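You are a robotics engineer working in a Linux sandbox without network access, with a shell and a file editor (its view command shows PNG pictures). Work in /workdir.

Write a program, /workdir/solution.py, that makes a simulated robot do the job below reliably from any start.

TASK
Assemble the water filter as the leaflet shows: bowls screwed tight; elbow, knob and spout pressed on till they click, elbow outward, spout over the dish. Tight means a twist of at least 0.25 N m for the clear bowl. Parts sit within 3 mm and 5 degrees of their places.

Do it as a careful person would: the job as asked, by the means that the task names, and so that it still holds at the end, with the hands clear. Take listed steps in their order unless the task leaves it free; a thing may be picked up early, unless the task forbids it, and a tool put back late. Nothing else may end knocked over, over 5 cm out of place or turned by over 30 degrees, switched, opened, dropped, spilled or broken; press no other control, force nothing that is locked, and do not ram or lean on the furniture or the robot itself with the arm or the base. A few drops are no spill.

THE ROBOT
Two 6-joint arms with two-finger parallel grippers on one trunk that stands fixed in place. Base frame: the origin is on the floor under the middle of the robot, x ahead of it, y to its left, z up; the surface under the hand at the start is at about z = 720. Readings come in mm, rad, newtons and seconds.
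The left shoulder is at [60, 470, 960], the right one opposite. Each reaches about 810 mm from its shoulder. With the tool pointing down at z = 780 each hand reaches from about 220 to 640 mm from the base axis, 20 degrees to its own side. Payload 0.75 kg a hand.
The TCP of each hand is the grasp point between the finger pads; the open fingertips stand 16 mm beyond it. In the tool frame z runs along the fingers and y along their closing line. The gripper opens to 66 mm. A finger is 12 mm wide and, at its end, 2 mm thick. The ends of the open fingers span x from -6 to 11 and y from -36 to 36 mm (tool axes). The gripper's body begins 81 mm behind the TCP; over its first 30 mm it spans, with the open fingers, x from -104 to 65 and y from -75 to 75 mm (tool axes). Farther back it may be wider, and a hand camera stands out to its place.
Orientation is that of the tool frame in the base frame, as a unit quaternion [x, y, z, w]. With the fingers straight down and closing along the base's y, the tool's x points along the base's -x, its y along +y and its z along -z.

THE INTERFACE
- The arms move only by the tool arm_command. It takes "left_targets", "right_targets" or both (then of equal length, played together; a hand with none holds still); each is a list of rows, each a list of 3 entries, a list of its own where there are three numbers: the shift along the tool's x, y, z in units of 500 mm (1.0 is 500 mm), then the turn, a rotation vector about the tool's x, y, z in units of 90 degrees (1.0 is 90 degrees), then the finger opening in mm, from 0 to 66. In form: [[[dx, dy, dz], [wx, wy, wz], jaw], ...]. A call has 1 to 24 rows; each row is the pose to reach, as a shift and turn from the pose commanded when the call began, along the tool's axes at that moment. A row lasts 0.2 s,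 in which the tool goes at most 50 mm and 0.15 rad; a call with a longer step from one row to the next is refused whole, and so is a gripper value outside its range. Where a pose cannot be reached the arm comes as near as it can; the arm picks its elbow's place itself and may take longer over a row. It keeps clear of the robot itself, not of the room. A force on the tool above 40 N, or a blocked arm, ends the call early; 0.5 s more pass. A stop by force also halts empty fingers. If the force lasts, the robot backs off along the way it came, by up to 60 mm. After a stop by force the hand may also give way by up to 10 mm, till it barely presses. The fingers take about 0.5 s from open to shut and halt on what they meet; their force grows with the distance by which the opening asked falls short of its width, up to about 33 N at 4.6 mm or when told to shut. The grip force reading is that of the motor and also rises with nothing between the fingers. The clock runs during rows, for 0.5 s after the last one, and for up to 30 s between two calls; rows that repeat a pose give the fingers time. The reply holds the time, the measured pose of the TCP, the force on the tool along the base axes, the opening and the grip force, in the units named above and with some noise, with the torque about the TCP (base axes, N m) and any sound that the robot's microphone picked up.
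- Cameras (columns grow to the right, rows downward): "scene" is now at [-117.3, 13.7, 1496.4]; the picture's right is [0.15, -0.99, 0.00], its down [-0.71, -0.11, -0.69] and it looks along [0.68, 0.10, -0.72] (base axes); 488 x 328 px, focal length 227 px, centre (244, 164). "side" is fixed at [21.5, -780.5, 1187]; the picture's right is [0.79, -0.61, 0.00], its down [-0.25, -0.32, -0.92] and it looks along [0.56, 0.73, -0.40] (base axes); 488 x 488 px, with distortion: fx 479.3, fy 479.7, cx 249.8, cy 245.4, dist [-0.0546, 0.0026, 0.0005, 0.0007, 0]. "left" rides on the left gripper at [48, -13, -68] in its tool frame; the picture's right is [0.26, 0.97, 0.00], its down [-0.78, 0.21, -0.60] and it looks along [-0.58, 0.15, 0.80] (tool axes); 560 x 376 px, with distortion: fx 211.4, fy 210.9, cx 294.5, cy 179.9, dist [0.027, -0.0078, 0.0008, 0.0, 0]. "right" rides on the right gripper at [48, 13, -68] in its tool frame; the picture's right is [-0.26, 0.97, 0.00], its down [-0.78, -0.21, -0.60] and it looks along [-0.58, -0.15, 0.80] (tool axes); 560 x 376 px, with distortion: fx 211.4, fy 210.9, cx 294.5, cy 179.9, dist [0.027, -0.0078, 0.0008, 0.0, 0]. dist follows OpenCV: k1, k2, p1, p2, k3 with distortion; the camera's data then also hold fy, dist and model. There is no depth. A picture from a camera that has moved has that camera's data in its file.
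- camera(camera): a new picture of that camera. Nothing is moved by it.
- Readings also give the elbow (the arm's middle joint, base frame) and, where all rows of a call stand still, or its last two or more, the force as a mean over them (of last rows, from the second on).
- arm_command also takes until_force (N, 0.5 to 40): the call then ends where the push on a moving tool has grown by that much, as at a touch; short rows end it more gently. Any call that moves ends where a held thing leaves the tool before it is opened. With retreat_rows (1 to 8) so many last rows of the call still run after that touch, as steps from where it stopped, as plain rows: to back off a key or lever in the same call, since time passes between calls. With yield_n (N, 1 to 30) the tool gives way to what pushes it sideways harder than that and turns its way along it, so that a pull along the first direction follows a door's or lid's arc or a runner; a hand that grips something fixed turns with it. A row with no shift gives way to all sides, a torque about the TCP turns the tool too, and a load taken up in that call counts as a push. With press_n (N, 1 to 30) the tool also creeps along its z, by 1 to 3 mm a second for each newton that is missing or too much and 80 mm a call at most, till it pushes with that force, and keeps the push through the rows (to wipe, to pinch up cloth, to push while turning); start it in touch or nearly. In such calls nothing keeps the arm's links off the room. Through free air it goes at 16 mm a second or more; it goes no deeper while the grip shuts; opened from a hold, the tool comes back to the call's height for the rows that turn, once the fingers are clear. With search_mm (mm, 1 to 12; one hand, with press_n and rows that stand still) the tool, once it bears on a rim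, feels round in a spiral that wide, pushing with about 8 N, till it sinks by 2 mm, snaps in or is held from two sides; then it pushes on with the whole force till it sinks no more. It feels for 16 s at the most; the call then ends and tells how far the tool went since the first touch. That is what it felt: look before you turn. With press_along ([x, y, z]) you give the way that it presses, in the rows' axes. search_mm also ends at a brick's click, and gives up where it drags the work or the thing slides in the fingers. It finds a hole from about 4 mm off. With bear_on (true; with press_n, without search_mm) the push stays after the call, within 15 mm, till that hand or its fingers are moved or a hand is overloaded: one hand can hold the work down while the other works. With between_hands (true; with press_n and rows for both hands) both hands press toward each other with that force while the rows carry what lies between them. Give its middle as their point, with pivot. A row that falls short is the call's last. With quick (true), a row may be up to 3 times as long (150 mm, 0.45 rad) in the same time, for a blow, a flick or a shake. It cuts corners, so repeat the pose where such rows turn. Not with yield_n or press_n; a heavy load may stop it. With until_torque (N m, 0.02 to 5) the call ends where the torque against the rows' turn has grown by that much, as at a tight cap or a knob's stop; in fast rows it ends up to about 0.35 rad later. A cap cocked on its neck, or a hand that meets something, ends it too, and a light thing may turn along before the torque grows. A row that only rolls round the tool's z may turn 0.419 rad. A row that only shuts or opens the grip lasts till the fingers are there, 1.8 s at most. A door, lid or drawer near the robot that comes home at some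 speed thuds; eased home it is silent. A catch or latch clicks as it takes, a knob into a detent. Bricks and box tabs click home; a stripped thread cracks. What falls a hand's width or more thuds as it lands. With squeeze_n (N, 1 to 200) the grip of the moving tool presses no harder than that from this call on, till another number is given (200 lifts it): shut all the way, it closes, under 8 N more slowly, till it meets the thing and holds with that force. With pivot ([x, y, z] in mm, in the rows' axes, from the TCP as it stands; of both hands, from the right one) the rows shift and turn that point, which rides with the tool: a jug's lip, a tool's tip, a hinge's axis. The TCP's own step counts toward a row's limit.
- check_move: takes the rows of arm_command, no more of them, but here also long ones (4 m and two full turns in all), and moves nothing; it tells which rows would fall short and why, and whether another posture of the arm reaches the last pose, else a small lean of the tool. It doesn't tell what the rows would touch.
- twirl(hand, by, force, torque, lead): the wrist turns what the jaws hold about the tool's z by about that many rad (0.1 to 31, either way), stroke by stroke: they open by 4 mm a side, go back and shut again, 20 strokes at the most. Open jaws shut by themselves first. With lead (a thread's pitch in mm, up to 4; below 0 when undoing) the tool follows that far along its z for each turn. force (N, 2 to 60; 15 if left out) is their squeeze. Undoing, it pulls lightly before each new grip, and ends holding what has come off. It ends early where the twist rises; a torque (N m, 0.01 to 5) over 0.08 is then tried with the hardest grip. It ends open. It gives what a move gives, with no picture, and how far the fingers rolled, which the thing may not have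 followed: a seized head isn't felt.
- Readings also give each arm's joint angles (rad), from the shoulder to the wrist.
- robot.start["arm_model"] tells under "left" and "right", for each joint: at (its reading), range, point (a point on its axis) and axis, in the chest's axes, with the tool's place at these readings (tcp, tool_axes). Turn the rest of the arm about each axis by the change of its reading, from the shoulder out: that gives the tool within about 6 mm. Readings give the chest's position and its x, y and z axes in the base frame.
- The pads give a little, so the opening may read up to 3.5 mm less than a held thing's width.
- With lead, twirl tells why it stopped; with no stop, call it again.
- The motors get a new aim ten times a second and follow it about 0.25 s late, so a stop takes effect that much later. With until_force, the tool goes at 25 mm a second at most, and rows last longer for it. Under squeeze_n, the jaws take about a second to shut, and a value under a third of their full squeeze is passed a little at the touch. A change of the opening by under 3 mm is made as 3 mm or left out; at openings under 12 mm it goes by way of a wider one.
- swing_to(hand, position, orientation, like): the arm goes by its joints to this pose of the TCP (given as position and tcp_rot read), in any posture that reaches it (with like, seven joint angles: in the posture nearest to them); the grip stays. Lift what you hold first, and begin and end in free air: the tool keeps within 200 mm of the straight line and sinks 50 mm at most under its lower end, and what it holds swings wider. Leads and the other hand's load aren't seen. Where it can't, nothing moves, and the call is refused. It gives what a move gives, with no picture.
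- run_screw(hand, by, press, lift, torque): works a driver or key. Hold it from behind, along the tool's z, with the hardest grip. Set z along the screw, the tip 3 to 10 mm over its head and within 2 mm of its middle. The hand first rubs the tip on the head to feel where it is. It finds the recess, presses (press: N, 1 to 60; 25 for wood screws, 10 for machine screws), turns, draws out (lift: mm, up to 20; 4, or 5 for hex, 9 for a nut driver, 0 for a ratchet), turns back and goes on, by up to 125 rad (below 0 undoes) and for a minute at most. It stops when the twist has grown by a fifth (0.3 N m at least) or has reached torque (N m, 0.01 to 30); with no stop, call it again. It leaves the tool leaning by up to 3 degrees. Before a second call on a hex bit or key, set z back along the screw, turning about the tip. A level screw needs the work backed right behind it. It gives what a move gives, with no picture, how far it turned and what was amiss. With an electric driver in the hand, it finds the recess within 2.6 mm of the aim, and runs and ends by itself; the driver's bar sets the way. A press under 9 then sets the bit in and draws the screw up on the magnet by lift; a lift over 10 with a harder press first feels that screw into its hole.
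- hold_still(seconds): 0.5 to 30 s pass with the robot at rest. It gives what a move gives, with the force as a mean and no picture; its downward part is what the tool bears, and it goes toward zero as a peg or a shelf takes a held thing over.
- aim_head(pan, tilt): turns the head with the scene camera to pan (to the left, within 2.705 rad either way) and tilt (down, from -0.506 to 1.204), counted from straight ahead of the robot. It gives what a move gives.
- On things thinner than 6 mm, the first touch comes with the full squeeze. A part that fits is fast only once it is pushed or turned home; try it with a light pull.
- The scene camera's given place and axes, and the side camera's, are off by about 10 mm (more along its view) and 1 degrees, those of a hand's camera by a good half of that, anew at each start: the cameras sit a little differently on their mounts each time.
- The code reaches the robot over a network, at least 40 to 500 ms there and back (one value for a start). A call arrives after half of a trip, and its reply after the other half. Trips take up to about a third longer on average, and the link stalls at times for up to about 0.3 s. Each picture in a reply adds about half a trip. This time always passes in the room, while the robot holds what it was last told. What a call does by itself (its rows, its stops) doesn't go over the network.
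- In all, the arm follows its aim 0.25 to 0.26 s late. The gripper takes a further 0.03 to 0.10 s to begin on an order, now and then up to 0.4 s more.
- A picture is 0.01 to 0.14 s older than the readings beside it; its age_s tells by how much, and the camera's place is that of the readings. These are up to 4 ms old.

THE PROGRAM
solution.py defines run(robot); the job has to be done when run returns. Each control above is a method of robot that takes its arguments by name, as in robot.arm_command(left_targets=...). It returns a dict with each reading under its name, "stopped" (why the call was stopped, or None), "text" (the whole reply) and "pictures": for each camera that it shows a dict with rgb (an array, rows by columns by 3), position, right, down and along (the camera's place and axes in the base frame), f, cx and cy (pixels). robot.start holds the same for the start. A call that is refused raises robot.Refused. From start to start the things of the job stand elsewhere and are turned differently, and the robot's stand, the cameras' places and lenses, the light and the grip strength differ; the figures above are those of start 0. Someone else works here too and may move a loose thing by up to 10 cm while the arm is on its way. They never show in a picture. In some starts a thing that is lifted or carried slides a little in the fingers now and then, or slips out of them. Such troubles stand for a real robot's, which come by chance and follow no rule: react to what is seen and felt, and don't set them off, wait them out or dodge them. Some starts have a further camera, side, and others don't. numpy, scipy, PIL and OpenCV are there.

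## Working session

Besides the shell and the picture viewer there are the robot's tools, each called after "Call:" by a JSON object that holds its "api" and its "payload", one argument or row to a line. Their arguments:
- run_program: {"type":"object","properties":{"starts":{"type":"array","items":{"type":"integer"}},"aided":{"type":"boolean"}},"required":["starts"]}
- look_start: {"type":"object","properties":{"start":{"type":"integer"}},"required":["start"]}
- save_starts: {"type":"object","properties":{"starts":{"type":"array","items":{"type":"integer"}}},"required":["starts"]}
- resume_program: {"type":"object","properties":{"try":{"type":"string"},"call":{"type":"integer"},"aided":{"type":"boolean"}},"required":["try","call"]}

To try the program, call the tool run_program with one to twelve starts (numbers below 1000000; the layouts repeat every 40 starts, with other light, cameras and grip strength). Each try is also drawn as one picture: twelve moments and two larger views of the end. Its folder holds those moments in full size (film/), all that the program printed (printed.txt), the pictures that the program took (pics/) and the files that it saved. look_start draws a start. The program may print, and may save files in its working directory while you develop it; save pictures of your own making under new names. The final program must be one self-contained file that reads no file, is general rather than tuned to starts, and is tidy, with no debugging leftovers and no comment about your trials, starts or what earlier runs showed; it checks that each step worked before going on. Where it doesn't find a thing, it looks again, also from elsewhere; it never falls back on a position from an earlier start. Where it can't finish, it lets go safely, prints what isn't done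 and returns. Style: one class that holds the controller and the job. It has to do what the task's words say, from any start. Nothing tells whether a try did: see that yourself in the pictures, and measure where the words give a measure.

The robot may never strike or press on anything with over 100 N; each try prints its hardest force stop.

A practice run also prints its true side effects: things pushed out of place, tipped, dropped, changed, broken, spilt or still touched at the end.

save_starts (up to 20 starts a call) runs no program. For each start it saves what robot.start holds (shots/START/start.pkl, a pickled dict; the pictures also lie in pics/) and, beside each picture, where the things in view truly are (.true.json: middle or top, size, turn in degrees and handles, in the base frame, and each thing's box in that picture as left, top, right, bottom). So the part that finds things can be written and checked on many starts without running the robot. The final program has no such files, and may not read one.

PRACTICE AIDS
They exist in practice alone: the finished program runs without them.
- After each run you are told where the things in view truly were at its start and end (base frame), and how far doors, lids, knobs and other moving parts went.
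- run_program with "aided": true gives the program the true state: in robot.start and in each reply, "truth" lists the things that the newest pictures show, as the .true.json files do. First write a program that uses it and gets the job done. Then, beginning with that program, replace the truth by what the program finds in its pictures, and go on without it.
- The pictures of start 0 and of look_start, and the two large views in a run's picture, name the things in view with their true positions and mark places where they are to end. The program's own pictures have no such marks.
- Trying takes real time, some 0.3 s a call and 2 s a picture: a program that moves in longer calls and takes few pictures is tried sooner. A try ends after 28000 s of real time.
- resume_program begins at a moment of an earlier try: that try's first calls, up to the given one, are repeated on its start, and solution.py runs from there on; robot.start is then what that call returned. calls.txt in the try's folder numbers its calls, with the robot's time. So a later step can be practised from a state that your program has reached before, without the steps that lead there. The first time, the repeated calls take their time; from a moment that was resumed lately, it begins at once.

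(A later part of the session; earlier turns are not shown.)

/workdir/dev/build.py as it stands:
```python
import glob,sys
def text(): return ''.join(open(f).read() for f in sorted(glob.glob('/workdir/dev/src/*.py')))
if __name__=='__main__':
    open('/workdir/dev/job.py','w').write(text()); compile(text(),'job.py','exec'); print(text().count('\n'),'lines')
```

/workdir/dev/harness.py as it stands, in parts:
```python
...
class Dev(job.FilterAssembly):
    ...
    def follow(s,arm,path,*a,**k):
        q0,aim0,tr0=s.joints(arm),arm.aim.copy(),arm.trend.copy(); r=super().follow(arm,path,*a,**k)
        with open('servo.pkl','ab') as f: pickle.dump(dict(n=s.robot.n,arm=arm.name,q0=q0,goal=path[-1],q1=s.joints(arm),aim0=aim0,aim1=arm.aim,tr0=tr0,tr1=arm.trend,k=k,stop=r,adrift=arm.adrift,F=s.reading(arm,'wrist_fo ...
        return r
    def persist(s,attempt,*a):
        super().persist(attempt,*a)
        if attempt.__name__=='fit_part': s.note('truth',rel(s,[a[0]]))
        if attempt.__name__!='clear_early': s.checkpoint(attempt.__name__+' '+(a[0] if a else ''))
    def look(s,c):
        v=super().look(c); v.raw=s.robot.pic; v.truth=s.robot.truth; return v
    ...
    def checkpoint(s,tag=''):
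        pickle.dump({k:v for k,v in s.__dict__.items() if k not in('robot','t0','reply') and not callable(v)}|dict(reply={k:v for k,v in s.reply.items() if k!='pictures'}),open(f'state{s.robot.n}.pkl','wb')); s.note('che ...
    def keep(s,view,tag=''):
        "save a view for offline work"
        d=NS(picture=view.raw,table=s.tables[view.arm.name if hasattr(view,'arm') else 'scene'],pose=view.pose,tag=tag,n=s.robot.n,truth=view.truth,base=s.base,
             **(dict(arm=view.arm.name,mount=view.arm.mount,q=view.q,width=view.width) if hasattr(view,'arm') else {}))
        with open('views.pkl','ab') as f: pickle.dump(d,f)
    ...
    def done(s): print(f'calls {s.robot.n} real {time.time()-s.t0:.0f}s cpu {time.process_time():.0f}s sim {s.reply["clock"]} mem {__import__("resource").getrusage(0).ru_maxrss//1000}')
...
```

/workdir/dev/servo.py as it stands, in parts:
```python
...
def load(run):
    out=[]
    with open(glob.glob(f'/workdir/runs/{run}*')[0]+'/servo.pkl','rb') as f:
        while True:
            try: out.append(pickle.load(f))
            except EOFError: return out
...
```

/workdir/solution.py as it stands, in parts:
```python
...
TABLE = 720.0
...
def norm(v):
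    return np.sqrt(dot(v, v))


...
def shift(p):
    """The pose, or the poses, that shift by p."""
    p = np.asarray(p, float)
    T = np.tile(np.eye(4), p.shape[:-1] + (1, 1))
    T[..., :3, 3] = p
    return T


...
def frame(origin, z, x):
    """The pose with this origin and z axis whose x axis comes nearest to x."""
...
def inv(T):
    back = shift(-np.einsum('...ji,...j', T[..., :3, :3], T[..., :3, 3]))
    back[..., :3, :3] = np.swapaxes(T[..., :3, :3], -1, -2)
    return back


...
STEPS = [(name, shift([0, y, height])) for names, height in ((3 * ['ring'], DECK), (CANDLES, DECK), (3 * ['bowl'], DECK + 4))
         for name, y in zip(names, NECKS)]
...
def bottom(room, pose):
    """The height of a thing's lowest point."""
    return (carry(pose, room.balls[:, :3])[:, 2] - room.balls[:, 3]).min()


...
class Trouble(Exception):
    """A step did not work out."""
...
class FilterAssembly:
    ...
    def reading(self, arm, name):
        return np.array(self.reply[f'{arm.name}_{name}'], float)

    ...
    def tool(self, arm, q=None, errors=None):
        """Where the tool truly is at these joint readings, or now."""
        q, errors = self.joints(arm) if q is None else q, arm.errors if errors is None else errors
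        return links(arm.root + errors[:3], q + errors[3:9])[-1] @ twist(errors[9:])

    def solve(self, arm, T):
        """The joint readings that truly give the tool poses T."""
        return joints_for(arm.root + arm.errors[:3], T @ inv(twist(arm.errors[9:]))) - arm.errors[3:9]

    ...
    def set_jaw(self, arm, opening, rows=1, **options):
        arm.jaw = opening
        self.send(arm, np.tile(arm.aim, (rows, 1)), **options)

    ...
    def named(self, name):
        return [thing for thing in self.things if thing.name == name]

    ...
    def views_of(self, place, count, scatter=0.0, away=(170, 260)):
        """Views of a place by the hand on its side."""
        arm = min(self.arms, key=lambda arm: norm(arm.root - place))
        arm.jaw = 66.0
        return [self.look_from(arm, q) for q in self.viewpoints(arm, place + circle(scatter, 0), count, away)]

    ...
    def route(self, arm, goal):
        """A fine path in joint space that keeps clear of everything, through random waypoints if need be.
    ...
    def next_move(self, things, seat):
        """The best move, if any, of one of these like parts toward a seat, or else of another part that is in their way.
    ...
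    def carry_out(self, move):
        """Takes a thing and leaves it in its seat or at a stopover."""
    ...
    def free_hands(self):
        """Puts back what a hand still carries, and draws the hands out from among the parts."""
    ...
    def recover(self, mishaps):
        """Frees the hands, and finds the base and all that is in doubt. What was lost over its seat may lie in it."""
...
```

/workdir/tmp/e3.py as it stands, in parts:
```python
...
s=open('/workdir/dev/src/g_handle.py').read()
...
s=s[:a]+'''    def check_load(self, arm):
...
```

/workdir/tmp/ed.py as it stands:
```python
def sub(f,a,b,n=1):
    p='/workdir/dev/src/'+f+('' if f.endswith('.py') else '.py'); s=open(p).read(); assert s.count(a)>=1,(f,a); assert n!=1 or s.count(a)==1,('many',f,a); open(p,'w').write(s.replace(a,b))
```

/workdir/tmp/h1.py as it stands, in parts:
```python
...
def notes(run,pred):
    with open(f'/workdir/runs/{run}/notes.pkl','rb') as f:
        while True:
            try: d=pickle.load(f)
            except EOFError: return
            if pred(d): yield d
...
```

```bash
cd /workdir && cat dev/src/b_vis.py
```

```text
# ---------------------------------------------------------------- seeing

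# Log brightness, red over green, blue over green, and the spreads of brightness and hue.
COLOURS = dict(white=(0.6, 0, 0, 0.4, 0.15), shade=(-0.1, 0, 0, 0.4, 0.15), grey=(0.25, 0, 0.02, 0.6, 0.14),
               black=(-1.3, -0.05, 0, 0.5, 0.18), slate=(-0.8, -0.04, 0.04, 0.45, 0.15), chrome=(0.1, 0, 0, 1.5, 0.14),
               blue=(-0.3, -0.55, 0.5, 0.7, 0.28), red=(-0.25, 0.98, -0.1, 0.6, 0.33), orange=(-0.4, 0.5, -0.5, 0.6, 0.25),
               green=(-0.45, -0.8, -0.5, 0.6, 0.28), brass=(-0.2, 0.25, -0.9, 0.6, 0.35), wood=(-0.25, 0.35, -0.42, 0.6, 0.2),
               table=(-0.15, -0.235, -0.2, 0.5, 0.12), glass=(-0.45, -0.26, -0.11, 0.3, 0.08), finger=(-1.5, 0, 0, 0.6, 0.3))
NAMES = list(COLOURS)
TONES = np.array(list(COLOURS.values()), np.float32)
BLUR = 0.3  # Pixels by which an outline looks drawn in.


def tone(rgb):
    log = np.log(rgb + 0.08)
    return np.stack([np.log(rgb.mean(-1) + 0.02), log[..., 0] - log[..., 1], log[..., 2] - log[..., 1]], -1)


def likeness(tones, known):
    """How like a known colour the tones are, from 0 to 1."""
    d = tones - known[..., :3]
    d = (d[..., 0] / known[..., 3]) ** 2 + (d[..., 1] ** 2 + d[..., 2] ** 2) / known[..., 4] ** 2
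    return 1 / (1 + 0.5 * d + 0.25 * d * d)


def shape(rounds=(), boxes=(), tubes=(), lines=(), step=3.0):
    """The edges and solids of a thing, as short pieces of rounded creases between two faces.

    rounds: foot, axis, length, radius, bore, bevel, colours of side, end and bore, and letters
    for what shows (side, foot, top; in capitals, the bore's rim). boxes: corners, bevel, colour.
    tubes: points, radius, colour. lines: ends, outward direction, number of pieces, colour.
    """
    rows, solids = [], []

    def add(points, tangent, face_a, face_b, radius, colour_a, colour_b):
        rest = np.tile([radius, NAMES.index(colour_a), NAMES.index(colour_b)], (len(points), 1))
        rows.append(np.hstack([points] + [np.broadcast_to(v, points.shape) for v in (tangent, face_a, face_b)] + [rest]))

    def along(length):
        count = max(1, round(length / step))
        return (np.arange(count)[:, None] + 0.5) / count

    for foot, axis, length, radius, bore, bevel, colours, shows in rounds:
        side, end, inner = (colours.split() * 3)[:3]
        foot, axis = np.array(foot, float), unit(axis)
        turn = 2 * np.pi * along(max(2 * np.pi * radius, 12 * step))
        across = unit(cross(axis, X if abs(axis[0]) < 0.9 else Y))
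        out = np.cos(turn) * across + np.sin(turn) * cross(axis, across)
        solids.append(np.r_[foot, axis, length, radius, bore])
        if 's' in shows:
            add(foot + axis * length * along(length), axis, 0, 0, radius, side, side)
        for letter, centre, up in (('f', foot, -axis), ('t', foot + axis * length, axis)):
            if letter in shows:
                add(centre - up * bevel + out * (radius - bevel), cross(axis, out), up, out, bevel, end, side)
            if letter.upper() in shows:
                add(centre + out * bore, cross(axis, out), up, -out, 0, end, inner)
    for low, high, bevel, colour in boxes:
        low, size = np.add(low, bevel), np.subtract(high, low) - 2 * bevel
        for i, s, t in zip(*mesh(range(3), (0, 1), (0, 1))):
            e, f, g = np.roll(np.eye(3), -i, 0)
            if i == 2 or (t, s)[i]:
                add(low + size * (s * f + t * g + e * along(size[i] / 2)), e, f * (2 * s - 1), g * (2 * t - 1),
                    bevel, colour, colour)
    for points, radius, colour in tubes:
            add(a + (b - a) * along(norm(b - a)), unit(b - a), 0, 0, radius, colour, colour)
            solids.append(np.r_[a, unit(b - a), norm(b - a), radius, 0])
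    for a, b, out, count, colour in lines:
        add(a + (b - a) * along(count * step), unit(b - a), out, out, 0, colour, colour)
    A = np.concatenate(rows)
    return NS(points=A[:, :3], tangent=A[:, 3:6], face_a=A[:, 6:9], face_b=A[:, 9:12], radius=A[:, 12:13],
              colour_a=A[:, 13].astype(int), colour_b=A[:, 14].astype(int), solids=np.reshape(solids, (-1, 9)),
              boxes=[(np.add(low, 0.4 * bevel), np.subtract(high, 0.4 * bevel)) for low, high, bevel, _ in boxes])


def hidden(form, eye, points, grow=-0.3):
    """Which points the solids of a shape hide from the eye."""
    ray, far = unit(points - eye), norm(points - eye)[:, None] - 0.7
    foot, axis, (length, radius, bore) = form.solids[:, :3], form.solids[:, 3:6], form.solids[:, 6:].T
    start = eye - foot
    start_z, ray_z = dot(start, axis), ray @ axis.T + 1e-9
    slope = np.maximum(1 - ray_z ** 2, 1e-9)
    middle, miss = (ray_z * start_z - ray @ start.T) / slope, dot(start, start) - start_z ** 2
    wall, hole = (np.sqrt(np.maximum(middle ** 2 - (miss - r * r) / slope, 0))
                  for r in (radius + grow, np.maximum(bore - grow, 0) * (bore > 0)))
    ends = np.array([-grow - start_z, length + grow - start_z])[:, None] / ray_z
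    enter = np.maximum(np.maximum(ends.min(0), middle - wall), 0)
    leave = np.minimum(np.minimum(ends.max(0), middle + wall), far)
    hollow = np.maximum(np.minimum(leave, middle + hole) - np.maximum(enter, middle - hole), 0)
    covered = (leave - enter - hollow > 0.05).any(1)
    for low, high in form.boxes:
        ends = np.array([low - grow - eye, high + grow - eye])[:, None] / (ray + 1e-9)
        covered |= np.minimum(ends.max(0).min(1), far[:, 0]) > np.maximum(ends.min(0).max(1), 0)
    return covered


def contour(form, eye, keep=None):
    """The outlines and the borders between colours that a shape shows to the eye."""
    view = eye - form.points
    view -= form.tangent * dot(view, form.tangent)[:, None]
    sine, view = np.minimum(form.radius / (norm(view)[:, None] + 1e-9), 1), unit(view)
    aside, count = cross(form.tangent, view) * np.sqrt(1 - sine ** 2), len(view)
    normal = np.concatenate([sine * view + aside, sine * view - aside, unit(form.face_a + form.face_b)])
    source, facing_a, facing_b = np.arange(3 * count) % count, dot(view, form.face_a), dot(view, form.face_b)
    points = form.points[source] + normal * form.radius[source]
    out = np.concatenate([normal[:2 * count], form.face_b - form.face_a])
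    colour = np.concatenate([np.where(facing_a > 0, form.colour_a, form.colour_b)] * 2 + [form.colour_a])
    if keep is None:
        shown = (dot(normal, form.face_a[source]) >= 0) & (dot(normal, form.face_b[source]) >= 0)
        shown[2 * count:] = (facing_a > 0.1) & (facing_b > 0.1) & (form.colour_a != form.colour_b)
        keep = np.flatnonzero(shown)
        keep = keep[~hidden(form, eye, points[keep])]
    return NS(points=points[keep], tangent=form.tangent[source[keep]], out=out[keep], colour=colour[keep], keep=keep)


def table_colour(rgb):
    """The mean colour of the green table in a picture, which serves as white balance."""
    pixels = rgb[::3, ::3].reshape(-1, 3).astype(np.float32) + 1
    red, blue = np.log(pixels[:, [0, 2]] / pixels[:, 1:2]).T
    green = (red + blue < -0.33) & (red < -0.1) & (red > -0.7) & (blue < -0.05) & (pixels[:, 1] > 45)
    return np.median(pixels[green], 0) if green.mean() > 0.02 else None


def camera_pose(picture):
    return frame(np.array(picture['position'], float), picture['along'], picture['right'])


def make_view(picture, table):
    """A picture in balanced colours, with its lens and its camera's pose as the robot gives it."""
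    rgb = cv2.GaussianBlur(picture['rgb'].astype(np.float32), (0, 0), 0.6) * np.float32([0.77, 1, 0.8] / table)
    return NS(rgb=rgb, focal=np.array([picture['f'], picture.get('fy', picture['f'])]),
              centre=np.array([picture['cx'], picture['cy']]) - 0.5, dist=picture.get('dist', np.zeros(5)),
              pose=camera_pose(picture), free=np.ones(rgb.shape[:2], np.uint8))


def project(view, points):
    """The pixels of points in the camera's frame."""
    depth = np.maximum(points[..., 2], 1.0)
    x, y = points[..., 0] / depth, points[..., 1] / depth
    r, (k1, k2, p1, p2, k3) = np.minimum(x * x + y * y, 4), view.dist
    gain = 1 + r * (k1 + r * (k2 + r * k3))
    return np.stack([x * gain + 2 * p1 * x * y + p2 * (r + 2 * x * x),
                     y * gain + 2 * p2 * x * y + p1 * (r + 2 * y * y)], -1) * view.focal + view.centre


def sample(image, pixels):
    pixels = pixels.astype(np.float32)
    values = cv2.remap(image, pixels.reshape(-1, *pixels.shape[-2:]), None, cv2.INTER_LINEAR)
    return values.reshape(pixels.shape[:-1] + image.shape[2:])


def find_edges(view, form, T, reach, others=()):
    """Seeks a shape's edges within reach pixels. T and the poses of others are in the camera's frame."""
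    lines = contour(form, inv(T)[:3, 3])
    points, turn = carry(T, lines.points), T[:3, :3].T
    pixels = project(view, points)
    tangent, out = (project(view, points + 0.1 * v @ turn) - pixels for v in (lines.tangent, lines.out))
    normal = unit(tangent[:, ::-1] * [1, -1])
    normal *= np.sign(dot(normal, out))[:, None]
    seen = (points[:, 2] > 15) & (pixels > 3).all(1) & (pixels < np.array(view.free.shape[::-1]) - 4).all(1)
    if seen.any():
        seen &= sample(view.free, pixels) > 0
    for other, pose in others:
        seen[seen] = ~hidden(other, inv(pose)[:3, 3], carry(inv(pose), points[seen]), 1.0)
    edges = NS(points=lines.points[seen], normal=normal[seen], at=pixels[seen], keep=lines.keep[seen],
               colour=lines.colour[seen], size=10 * norm(tangent[seen]), weight=np.zeros(seen.sum()))
    if not seen.any():
        return edges
    steps = np.arange(-reach - 2, reach + 3.0)
    probes = edges.at[:, None] + steps[:, None] * edges.normal[:, None]
    rgb, free = sample(view.rgb, probes), sample(view.free, probes) > 0
    like, slope = likeness(tone(rgb), TONES[edges.colour][:, None]), norm(rgb[:, 2:] - rgb[:, :-2])
    before, here, after = slope[:, :-2], slope[:, 1:-1], slope[:, 2:]
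    leaves_colour = np.maximum(like[:, :-4], like[:, 1:-3]) - np.minimum(like[:, 4:], like[:, 3:-1])
    mirrors = edges.colour[:, None] == NAMES.index('chrome')
    score = np.clip(3 * leaves_colour, 0.3 * mirrors, 1) * np.minimum(here / 0.25, 1)
    score *= (here >= before) & (here > after) & free[:, :-4] & free[:, 4:]
    best = np.arange(len(score)), np.argmax(score * np.exp(-0.5 * (steps[2:-2] / (0.7 * reach + 0.5)) ** 2), 1)
    fine = 0.5 * (before - after)[best] / np.minimum((before - 2 * here + after)[best], -1e-6)
    edges.weight = score[best] * (score[best] > 0.1)
    edges.at = edges.at + (steps[2:-2][best[1]] + (fine + BLUR) * (edges.weight > 0))[:, None] * edges.normal
    return edges


def misses(view, edges, T):
    """How many pixels each edge is missed by, and how a twist of the shape changes that."""
    points = carry(T, edges.points)
    pixels = project(view, points + 0.01 * np.r_[np.zeros((1, 3)), T[:3, :3].T][:, None])
    slope = 100 * dot(edges.normal, pixels[1:] - pixels[0]).T
    return dot(edges.normal, edges.at - pixels[0]), np.c_[slope, cross(edges.points, slope)]


def fit(views, form, guess, known, reaches=(12, 8, 5, 3, 2), others=(), start=None):
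    """Moves a shape till its edges lie on those in the views. known is the information on the guess."""
    T, eyes = guess if start is None else start, [inv(view.pose) for view in views]
    for reach in reaches:
        found = [find_edges(view, form, eye @ T, reach, [(f, eye @ pose) for f, pose in others])
                 for view, eye in zip(views, eyes)]
        trust = np.concatenate([edges.weight * np.minimum(edges.size / 1.5, 1) for edges in found])
        if (trust > 0).sum() < 6:
            return NS(pose=T, share=0.0, count=0, merit=-np.inf, info=0 * known, edges=found, hit=trust < 0)
        for scale in (0.6, 0.3, 0.25):
            miss, J = map(np.concatenate, zip(*(misses(v, e, eye @ T) for v, e, eye in zip(views, found, eyes))))
            weighted = J.T * trust / ((1 + (miss / (scale * reach)) ** 2) * (0.7 + 0.15 * reach)) ** 2
            T = T @ twist(np.linalg.solve(weighted @ J + known, weighted @ miss - known @ untwist(inv(guess) @ T)))
    hit = (trust > 0) & (np.abs(miss) < 1.2)
    return NS(pose=T, share=hit.mean(), count=int(hit.sum()), merit=3 * hit.sum() - 2 * len(hit), info=weighted @ J,
              edges=found, hit=hit)


def tube_support(view, spine, radius):
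    """How well both sides of a tube show along these points of its middle, from 0 to 1."""
    points = carry(inv(view.pose), spine)
    pixels, half = project(view, points), radius * view.focal[0] / np.maximum(points[..., 2:], 15)
    normal = unit(np.gradient(pixels, axis=-2)[..., ::-1] * [1, -1])
    a, b, c, d = (sample(view.rgb, pixels + out * normal) for out in (half + 1.2, half - 1.2, 1.2 - half, -1.2 - half))
    both, free = np.sqrt(np.minimum(norm(a - b) / 0.3, 1) * np.minimum(norm(c - d) / 0.3, 1)), sample(view.free, pixels) > 0
    return (both * free).sum(-1) / (free.sum(-1) + 5)


def fit_arc(views, kind, starts, doubts, others=()):
    """Fits the spout, whose mirroring tube offers many false edges, from the likeliest of a table of starts, one to a row."""
    def support(poses):
        return np.mean([tube_support(view, carry(poses, kind.spine), kind.radius) for view in views], 0)

    doubts, results = np.broadcast_to(doubts, starts.shape[:2]), []
    likely = support(starts) - doubts
    for row in np.argsort(-likely.max(1))[:15]:
        best = row, likely[row].argmax()
        result = fit(views, kind.form, starts[best], belief((1, 1, 4), (1.5, 1.5, 10)), (4, 3, 2), others)
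        on_arc = np.concatenate([edges.points[:, 2] > 131 for edges in result.edges])
        found = np.concatenate([edges.weight for edges in result.edges]) * result.hit
        result.merit = found[on_arc].sum() / (on_arc.sum() + 10) + support(result.pose) - doubts[best]
        results.append(result)
    return max(results, key=lambda result: result.merit)


def finger_lines(width, depth):
    """For each finger its outer edge and its pad's far edge, at these depths behind the tip."""
    depth = np.asarray(depth, float)[:, None]
    outer = [8.2, width / 2 + 2.08, 16] + depth * [0.203, 0.435, -1]
    pad = [-1.5, width / 2 - 0.07, 16] + depth * [-0.363, 0.101, -1]
    return [(side, outer * [1, side, 1], pad * [1, side, 1]) for side in (1, -1)]


def finger_shape(width):
    lines = []
    for side, outer, pad in finger_lines(width, (0, 2, 45, 55)):
        lines += [(outer[1], outer[2], X, 30, 'finger'), (pad[1], pad[3], -side * Y, 30, 'finger'),
                  (pad[0] + 6.7 * X, pad[0] + 1.7 * X, Z, 10, 'finger')]
    return shape(lines=lines)


def mask_fingers(view, mount, width):
    for side, outer, pad in finger_lines(width, np.linspace(0, 56, 5)):
        knuckle = [(x, side * (width / 2 + y), z)
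                   for x, z in ((22, -40), (30, -49), (26, -58), (20, -72), (-30, -85)) for y in (8, 25)]
        for points in (np.r_[outer, pad, outer[:1] - 2 * X], np.r_[knuckle, pad[-1:]]):
            hull = cv2.convexHull(project(view, carry(inv(mount), points)).round().astype(np.int32))
            cv2.fillConvexPoly(view.free, hull, 0)
            cv2.polylines(view.free, [hull], True, 0, 3)


# ---------------------------------------------------------------- the table as a chart

CELL, MARGIN = 4.0, 70


def chart(views, low=(100, -760), high=(940, 720)):
    """Cells on the table, and for each how far the views agree on a colour at some height over it."""
    cells = np.stack(np.meshgrid(*map(np.arange, low, high, (CELL, CELL)), indexing='ij'), -1).astype(np.float32)

    @lru_cache(3)
    def layer(height):
        seen = []
        for view in views:
            local = carry(inv(view.pose), np.dstack([cells, np.full(cells.shape[:2], TABLE + height)])).astype(np.float32)
            pixels, far = project(view, local), norm(local)
            weight = sample(view.free, pixels) * (local[..., 2] > 0.45 * far) * (400 / np.maximum(far, 250)) ** 3
            seen.append((weight > 0.03, weight[weight > 0.03], tone(sample(view.rgb, pixels)[weight > 0.03])))
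        return seen

    @lru_cache(None)
    def agreement(colour, height):
        total, count = np.zeros((2,) + cells.shape[:2], np.float32)
        for where, weight, tones in layer(height):
            total[where] += weight * likeness(tones, TONES[NAMES.index(colour)])
            count[where] += weight
        return np.pad(total / (count + 0.02), MARGIN)

    return NS(cells=cells, agreement=agreement)


def table_top(table):
    """The outline of the green table top on a chart."""
    green = table.agreement('table', 0)[MARGIN:-MARGIN, MARGIN:-MARGIN] > 0.45
    green = cv2.morphologyEx(green.astype(np.uint8), cv2.MORPH_OPEN, np.ones((9, 9), np.uint8))
    return cv2.boxPoints(cv2.minAreaRect(table.cells[green > 0]))


def outline_of(pose, low, high):
    """The outline of a box as seen from above."""
    return carry(pose, block(*zip(low[:2], high[:2]), 0))[[0, 1, 3, 2], :2]


def inside(outline, places):
    """How far places lie within a rectangle."""
    inward = unit(np.roll(outline, -1, 0) - outline)
    return dot(places[..., None, :2] - outline, inward).min(-1)


def match(table, kind, rest, yaws, count, outline=None):
    """The poses, with their scores, at which a thing's probes (colour, weight, points) best find their colours.

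    Each eighth of a turn gives its own best places, so that a thing's look-alike turns are all tried.
    """
    rows, columns = table.cells.shape[:2]
    rest, scores = shift(-carry(rest, kind.middle) * [1, 1, 0]) @ rest, np.zeros((len(yaws), rows, columns), np.float32)
    spots = [(2 * round(z / 2) if z < 12 else 6 * round(z / 6), x, y, colour, weight / len(points))
             for colour, weight, points in kind.probes for x, y, z in carry(rest, points)]
    for height, x, y, colour, weight in sorted(spots):
        seen = weight * table.agreement(colour, max(height, 0))
        for score, (i, j) in zip(scores, (carry(spin(2, yaws), [x, y, 0])[:, :2] / CELL + MARGIN).round().astype(int)):
            score += seen[i:i + rows, j:j + columns]
    if outline is not None:
        scores *= inside(outline, table.cells) > 5
    found = []
    for sector in np.array_split(np.arange(len(yaws)), min(8, len(yaws))):
        score, yaw = scores[sector].max(0), yaws[sector][scores[sector].argmax(0)]
        peaks = np.argwhere((score == cv2.dilate(score, np.ones((11, 11), np.uint8))) & (score > 0.15))
        for i, j in peaks[np.argsort(-score[tuple(peaks.T)])[:count]]:
            found.append((score[i, j], shift([*table.cells[i, j], TABLE]) @ spin(2, yaw[i, j]) @ rest))
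    return found


def best_of(found, count):
    return sorted(found, key=lambda entry: -entry[0])[:count]


def visibility(view, points):
    """The share of the points that lie in the free part of a view."""
    local = carry(inv(view.pose), points)
    return np.mean(sample(view.free, project(view, local)) * (local[:, 2] > 0.45 * norm(local)))
```

```bash
cd /workdir/tmp && cat > e11.py <<'EOF'
from ed import sub
sub('g_handle',"""            raise Trouble(f'the fingers missed the {thing.name}')
""","""            raise Trouble(f'the fingers missed the {thing.name}')
        if thing.kind.symmetric and move.width > 15:  # Just as firm, but the jaws won't snap shut and topple it if it slips.
            arm.jaw = self.reading(arm, 'width') - 5.5
""")
sub('g_handle',"""    def check_load(self, arm):
""","""    def is_gripping(self, arm):
        return self.reading(arm, 'width') > 1.5 and self.reading(arm, 'grasp_force') > 10

    def check_load(self, arm):
""")
sub('g_handle',"if not max(load.width - 7, 1.5) < view.width < load.width + 4:","if not (self.is_gripping(arm) and load.width - 7 < view.width < load.width + 4):")
sub('g_handle',"if load and load.origin is not None and self.reading(arm, 'width') > 1.5:","if load and load.origin is not None and self.is_gripping(arm):")
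EOF
python3 e11.py && cd .. && python3 dev/build.py && grep -h "gripped" runs/058_*/log.txt | awk '{gsub(/[\[\]]/,""); print int($3/5)*5, $4}' | sort -n | awk '{if(!($1 in mn)||$2<mn[$1])mn[$1]=$2; if($2>mx[$1])mx[$1]=$2} END{for(k in mn)print k,mn[k],mx[k]}' | sort -n
python3 - <<'EOF'
import pickle
with open('/workdir/runs/058_start290/notes.pkl','rb') as f:
    d=pickle.load(f); print(d['truth'][0])
EOF
cat > tmp/fall_stub.py <<'EOF'
import sys; sys.path.insert(0,'/workdir/dev')
from harness import *
FULL=dict(knob='green knob',dish='drip dish',grid='drip grid')
class Jaw:
    def __init__(s,a,b,k): s.a,s.b,s.k=a,b,k
    def __float__(s): s.k-=1; return float(s.a if s.k>=0 else s.b)
class Dropper(Dev):
    def hover(s,move):
        arm,kind=move.arm,move.thing.kind
        place=s.base@move.seat if move.stopover is None else move.stopover
        place=frame(place[:3,3],place[:3,2],(move.put@arm.load.pose)[:3,0])
        path=s.route(arm,s.solve(arm,shift(kind.rise*Z)@place@inv(arm.load.pose)))
        k=int(s.random.uniform(0.15,0.75)*len(path)); path=path[:k+4]
        T=s.tool(arm,path); rows=int(norm(np.diff(T[:,:3,3],axis=0)).sum()/30)
        s.height=bottom(kind.room,T[k]@arm.load.pose)-TABLE
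        a=arm.jaw; arm.jaw=Jaw(a,min(move.width+2,66),max(rows-1,1))
        try: s.follow(arm,path,30)
        finally: arm.jaw=min(move.width+2,66)
        s.set_jaw(arm,arm.jaw,3)
        raise Trouble('forced drop')
@guarded
def run(robot):
    J=Dropper(robot); J.persist(J.prepare); J.checkpoint('surveyed')
    for name in ('knob','dish','grid'):
        t=J.named(name)[0]; seat=dict(STEPS)[name]; out=[]
        for i in range(4):
            try:
                m=J.next_move([t],seat)
                if not m: out.append('noplan'); break
                J.height=-1; J.carry_out(m)
            except Trouble as e:
                J.free_hands(); J.look(None)
                tr=[x for x in J.robot.truth if x['name']==FULL[name]]
                out.append(f"h{J.height:.0f}"+('' if 'forced' in str(e) else f'({e})')+(f" z{tr[0]['centre'][2]:.0f} t{tr[0]['tilt']}" if tr else ' unseen'))
                if tr and tr[0]['tilt']>12:
                    place=np.array(tr[0]['centre'],float)
                    for v in J.views_of(np.r_[place[:2],TABLE+20],4,50,(200,280)): J.keep(v,name)
                    J.checkpoint('flipped '+name); t.in_doubt=False; break
                J.recover([])
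                if t.pose is None: out.append('lost'); break
                if t.seat is not None: out.append('seat'); break
        print(name,' | '.join(out))
    J.done()
EOF
cp tmp/fall_stub.py solution.py
```

```text
2106 lines
0 29.0 33.5
5 29.0 33.3
15 28.8 33.3
20 30.2 33.7
25 29.0 33.6
30 28.5 33.6
35 28.7 33.3
45 29.0 33.4
50 28.7 33.5
{'name': 'red seal ring', 'centre': [314.0, 77.0, 734.0], 'size': [58.0, 58.0, 4.0], 'yaw': -90.0, 'tilt': 0, 'foot_top_z': [732.0, 736.0]}
```

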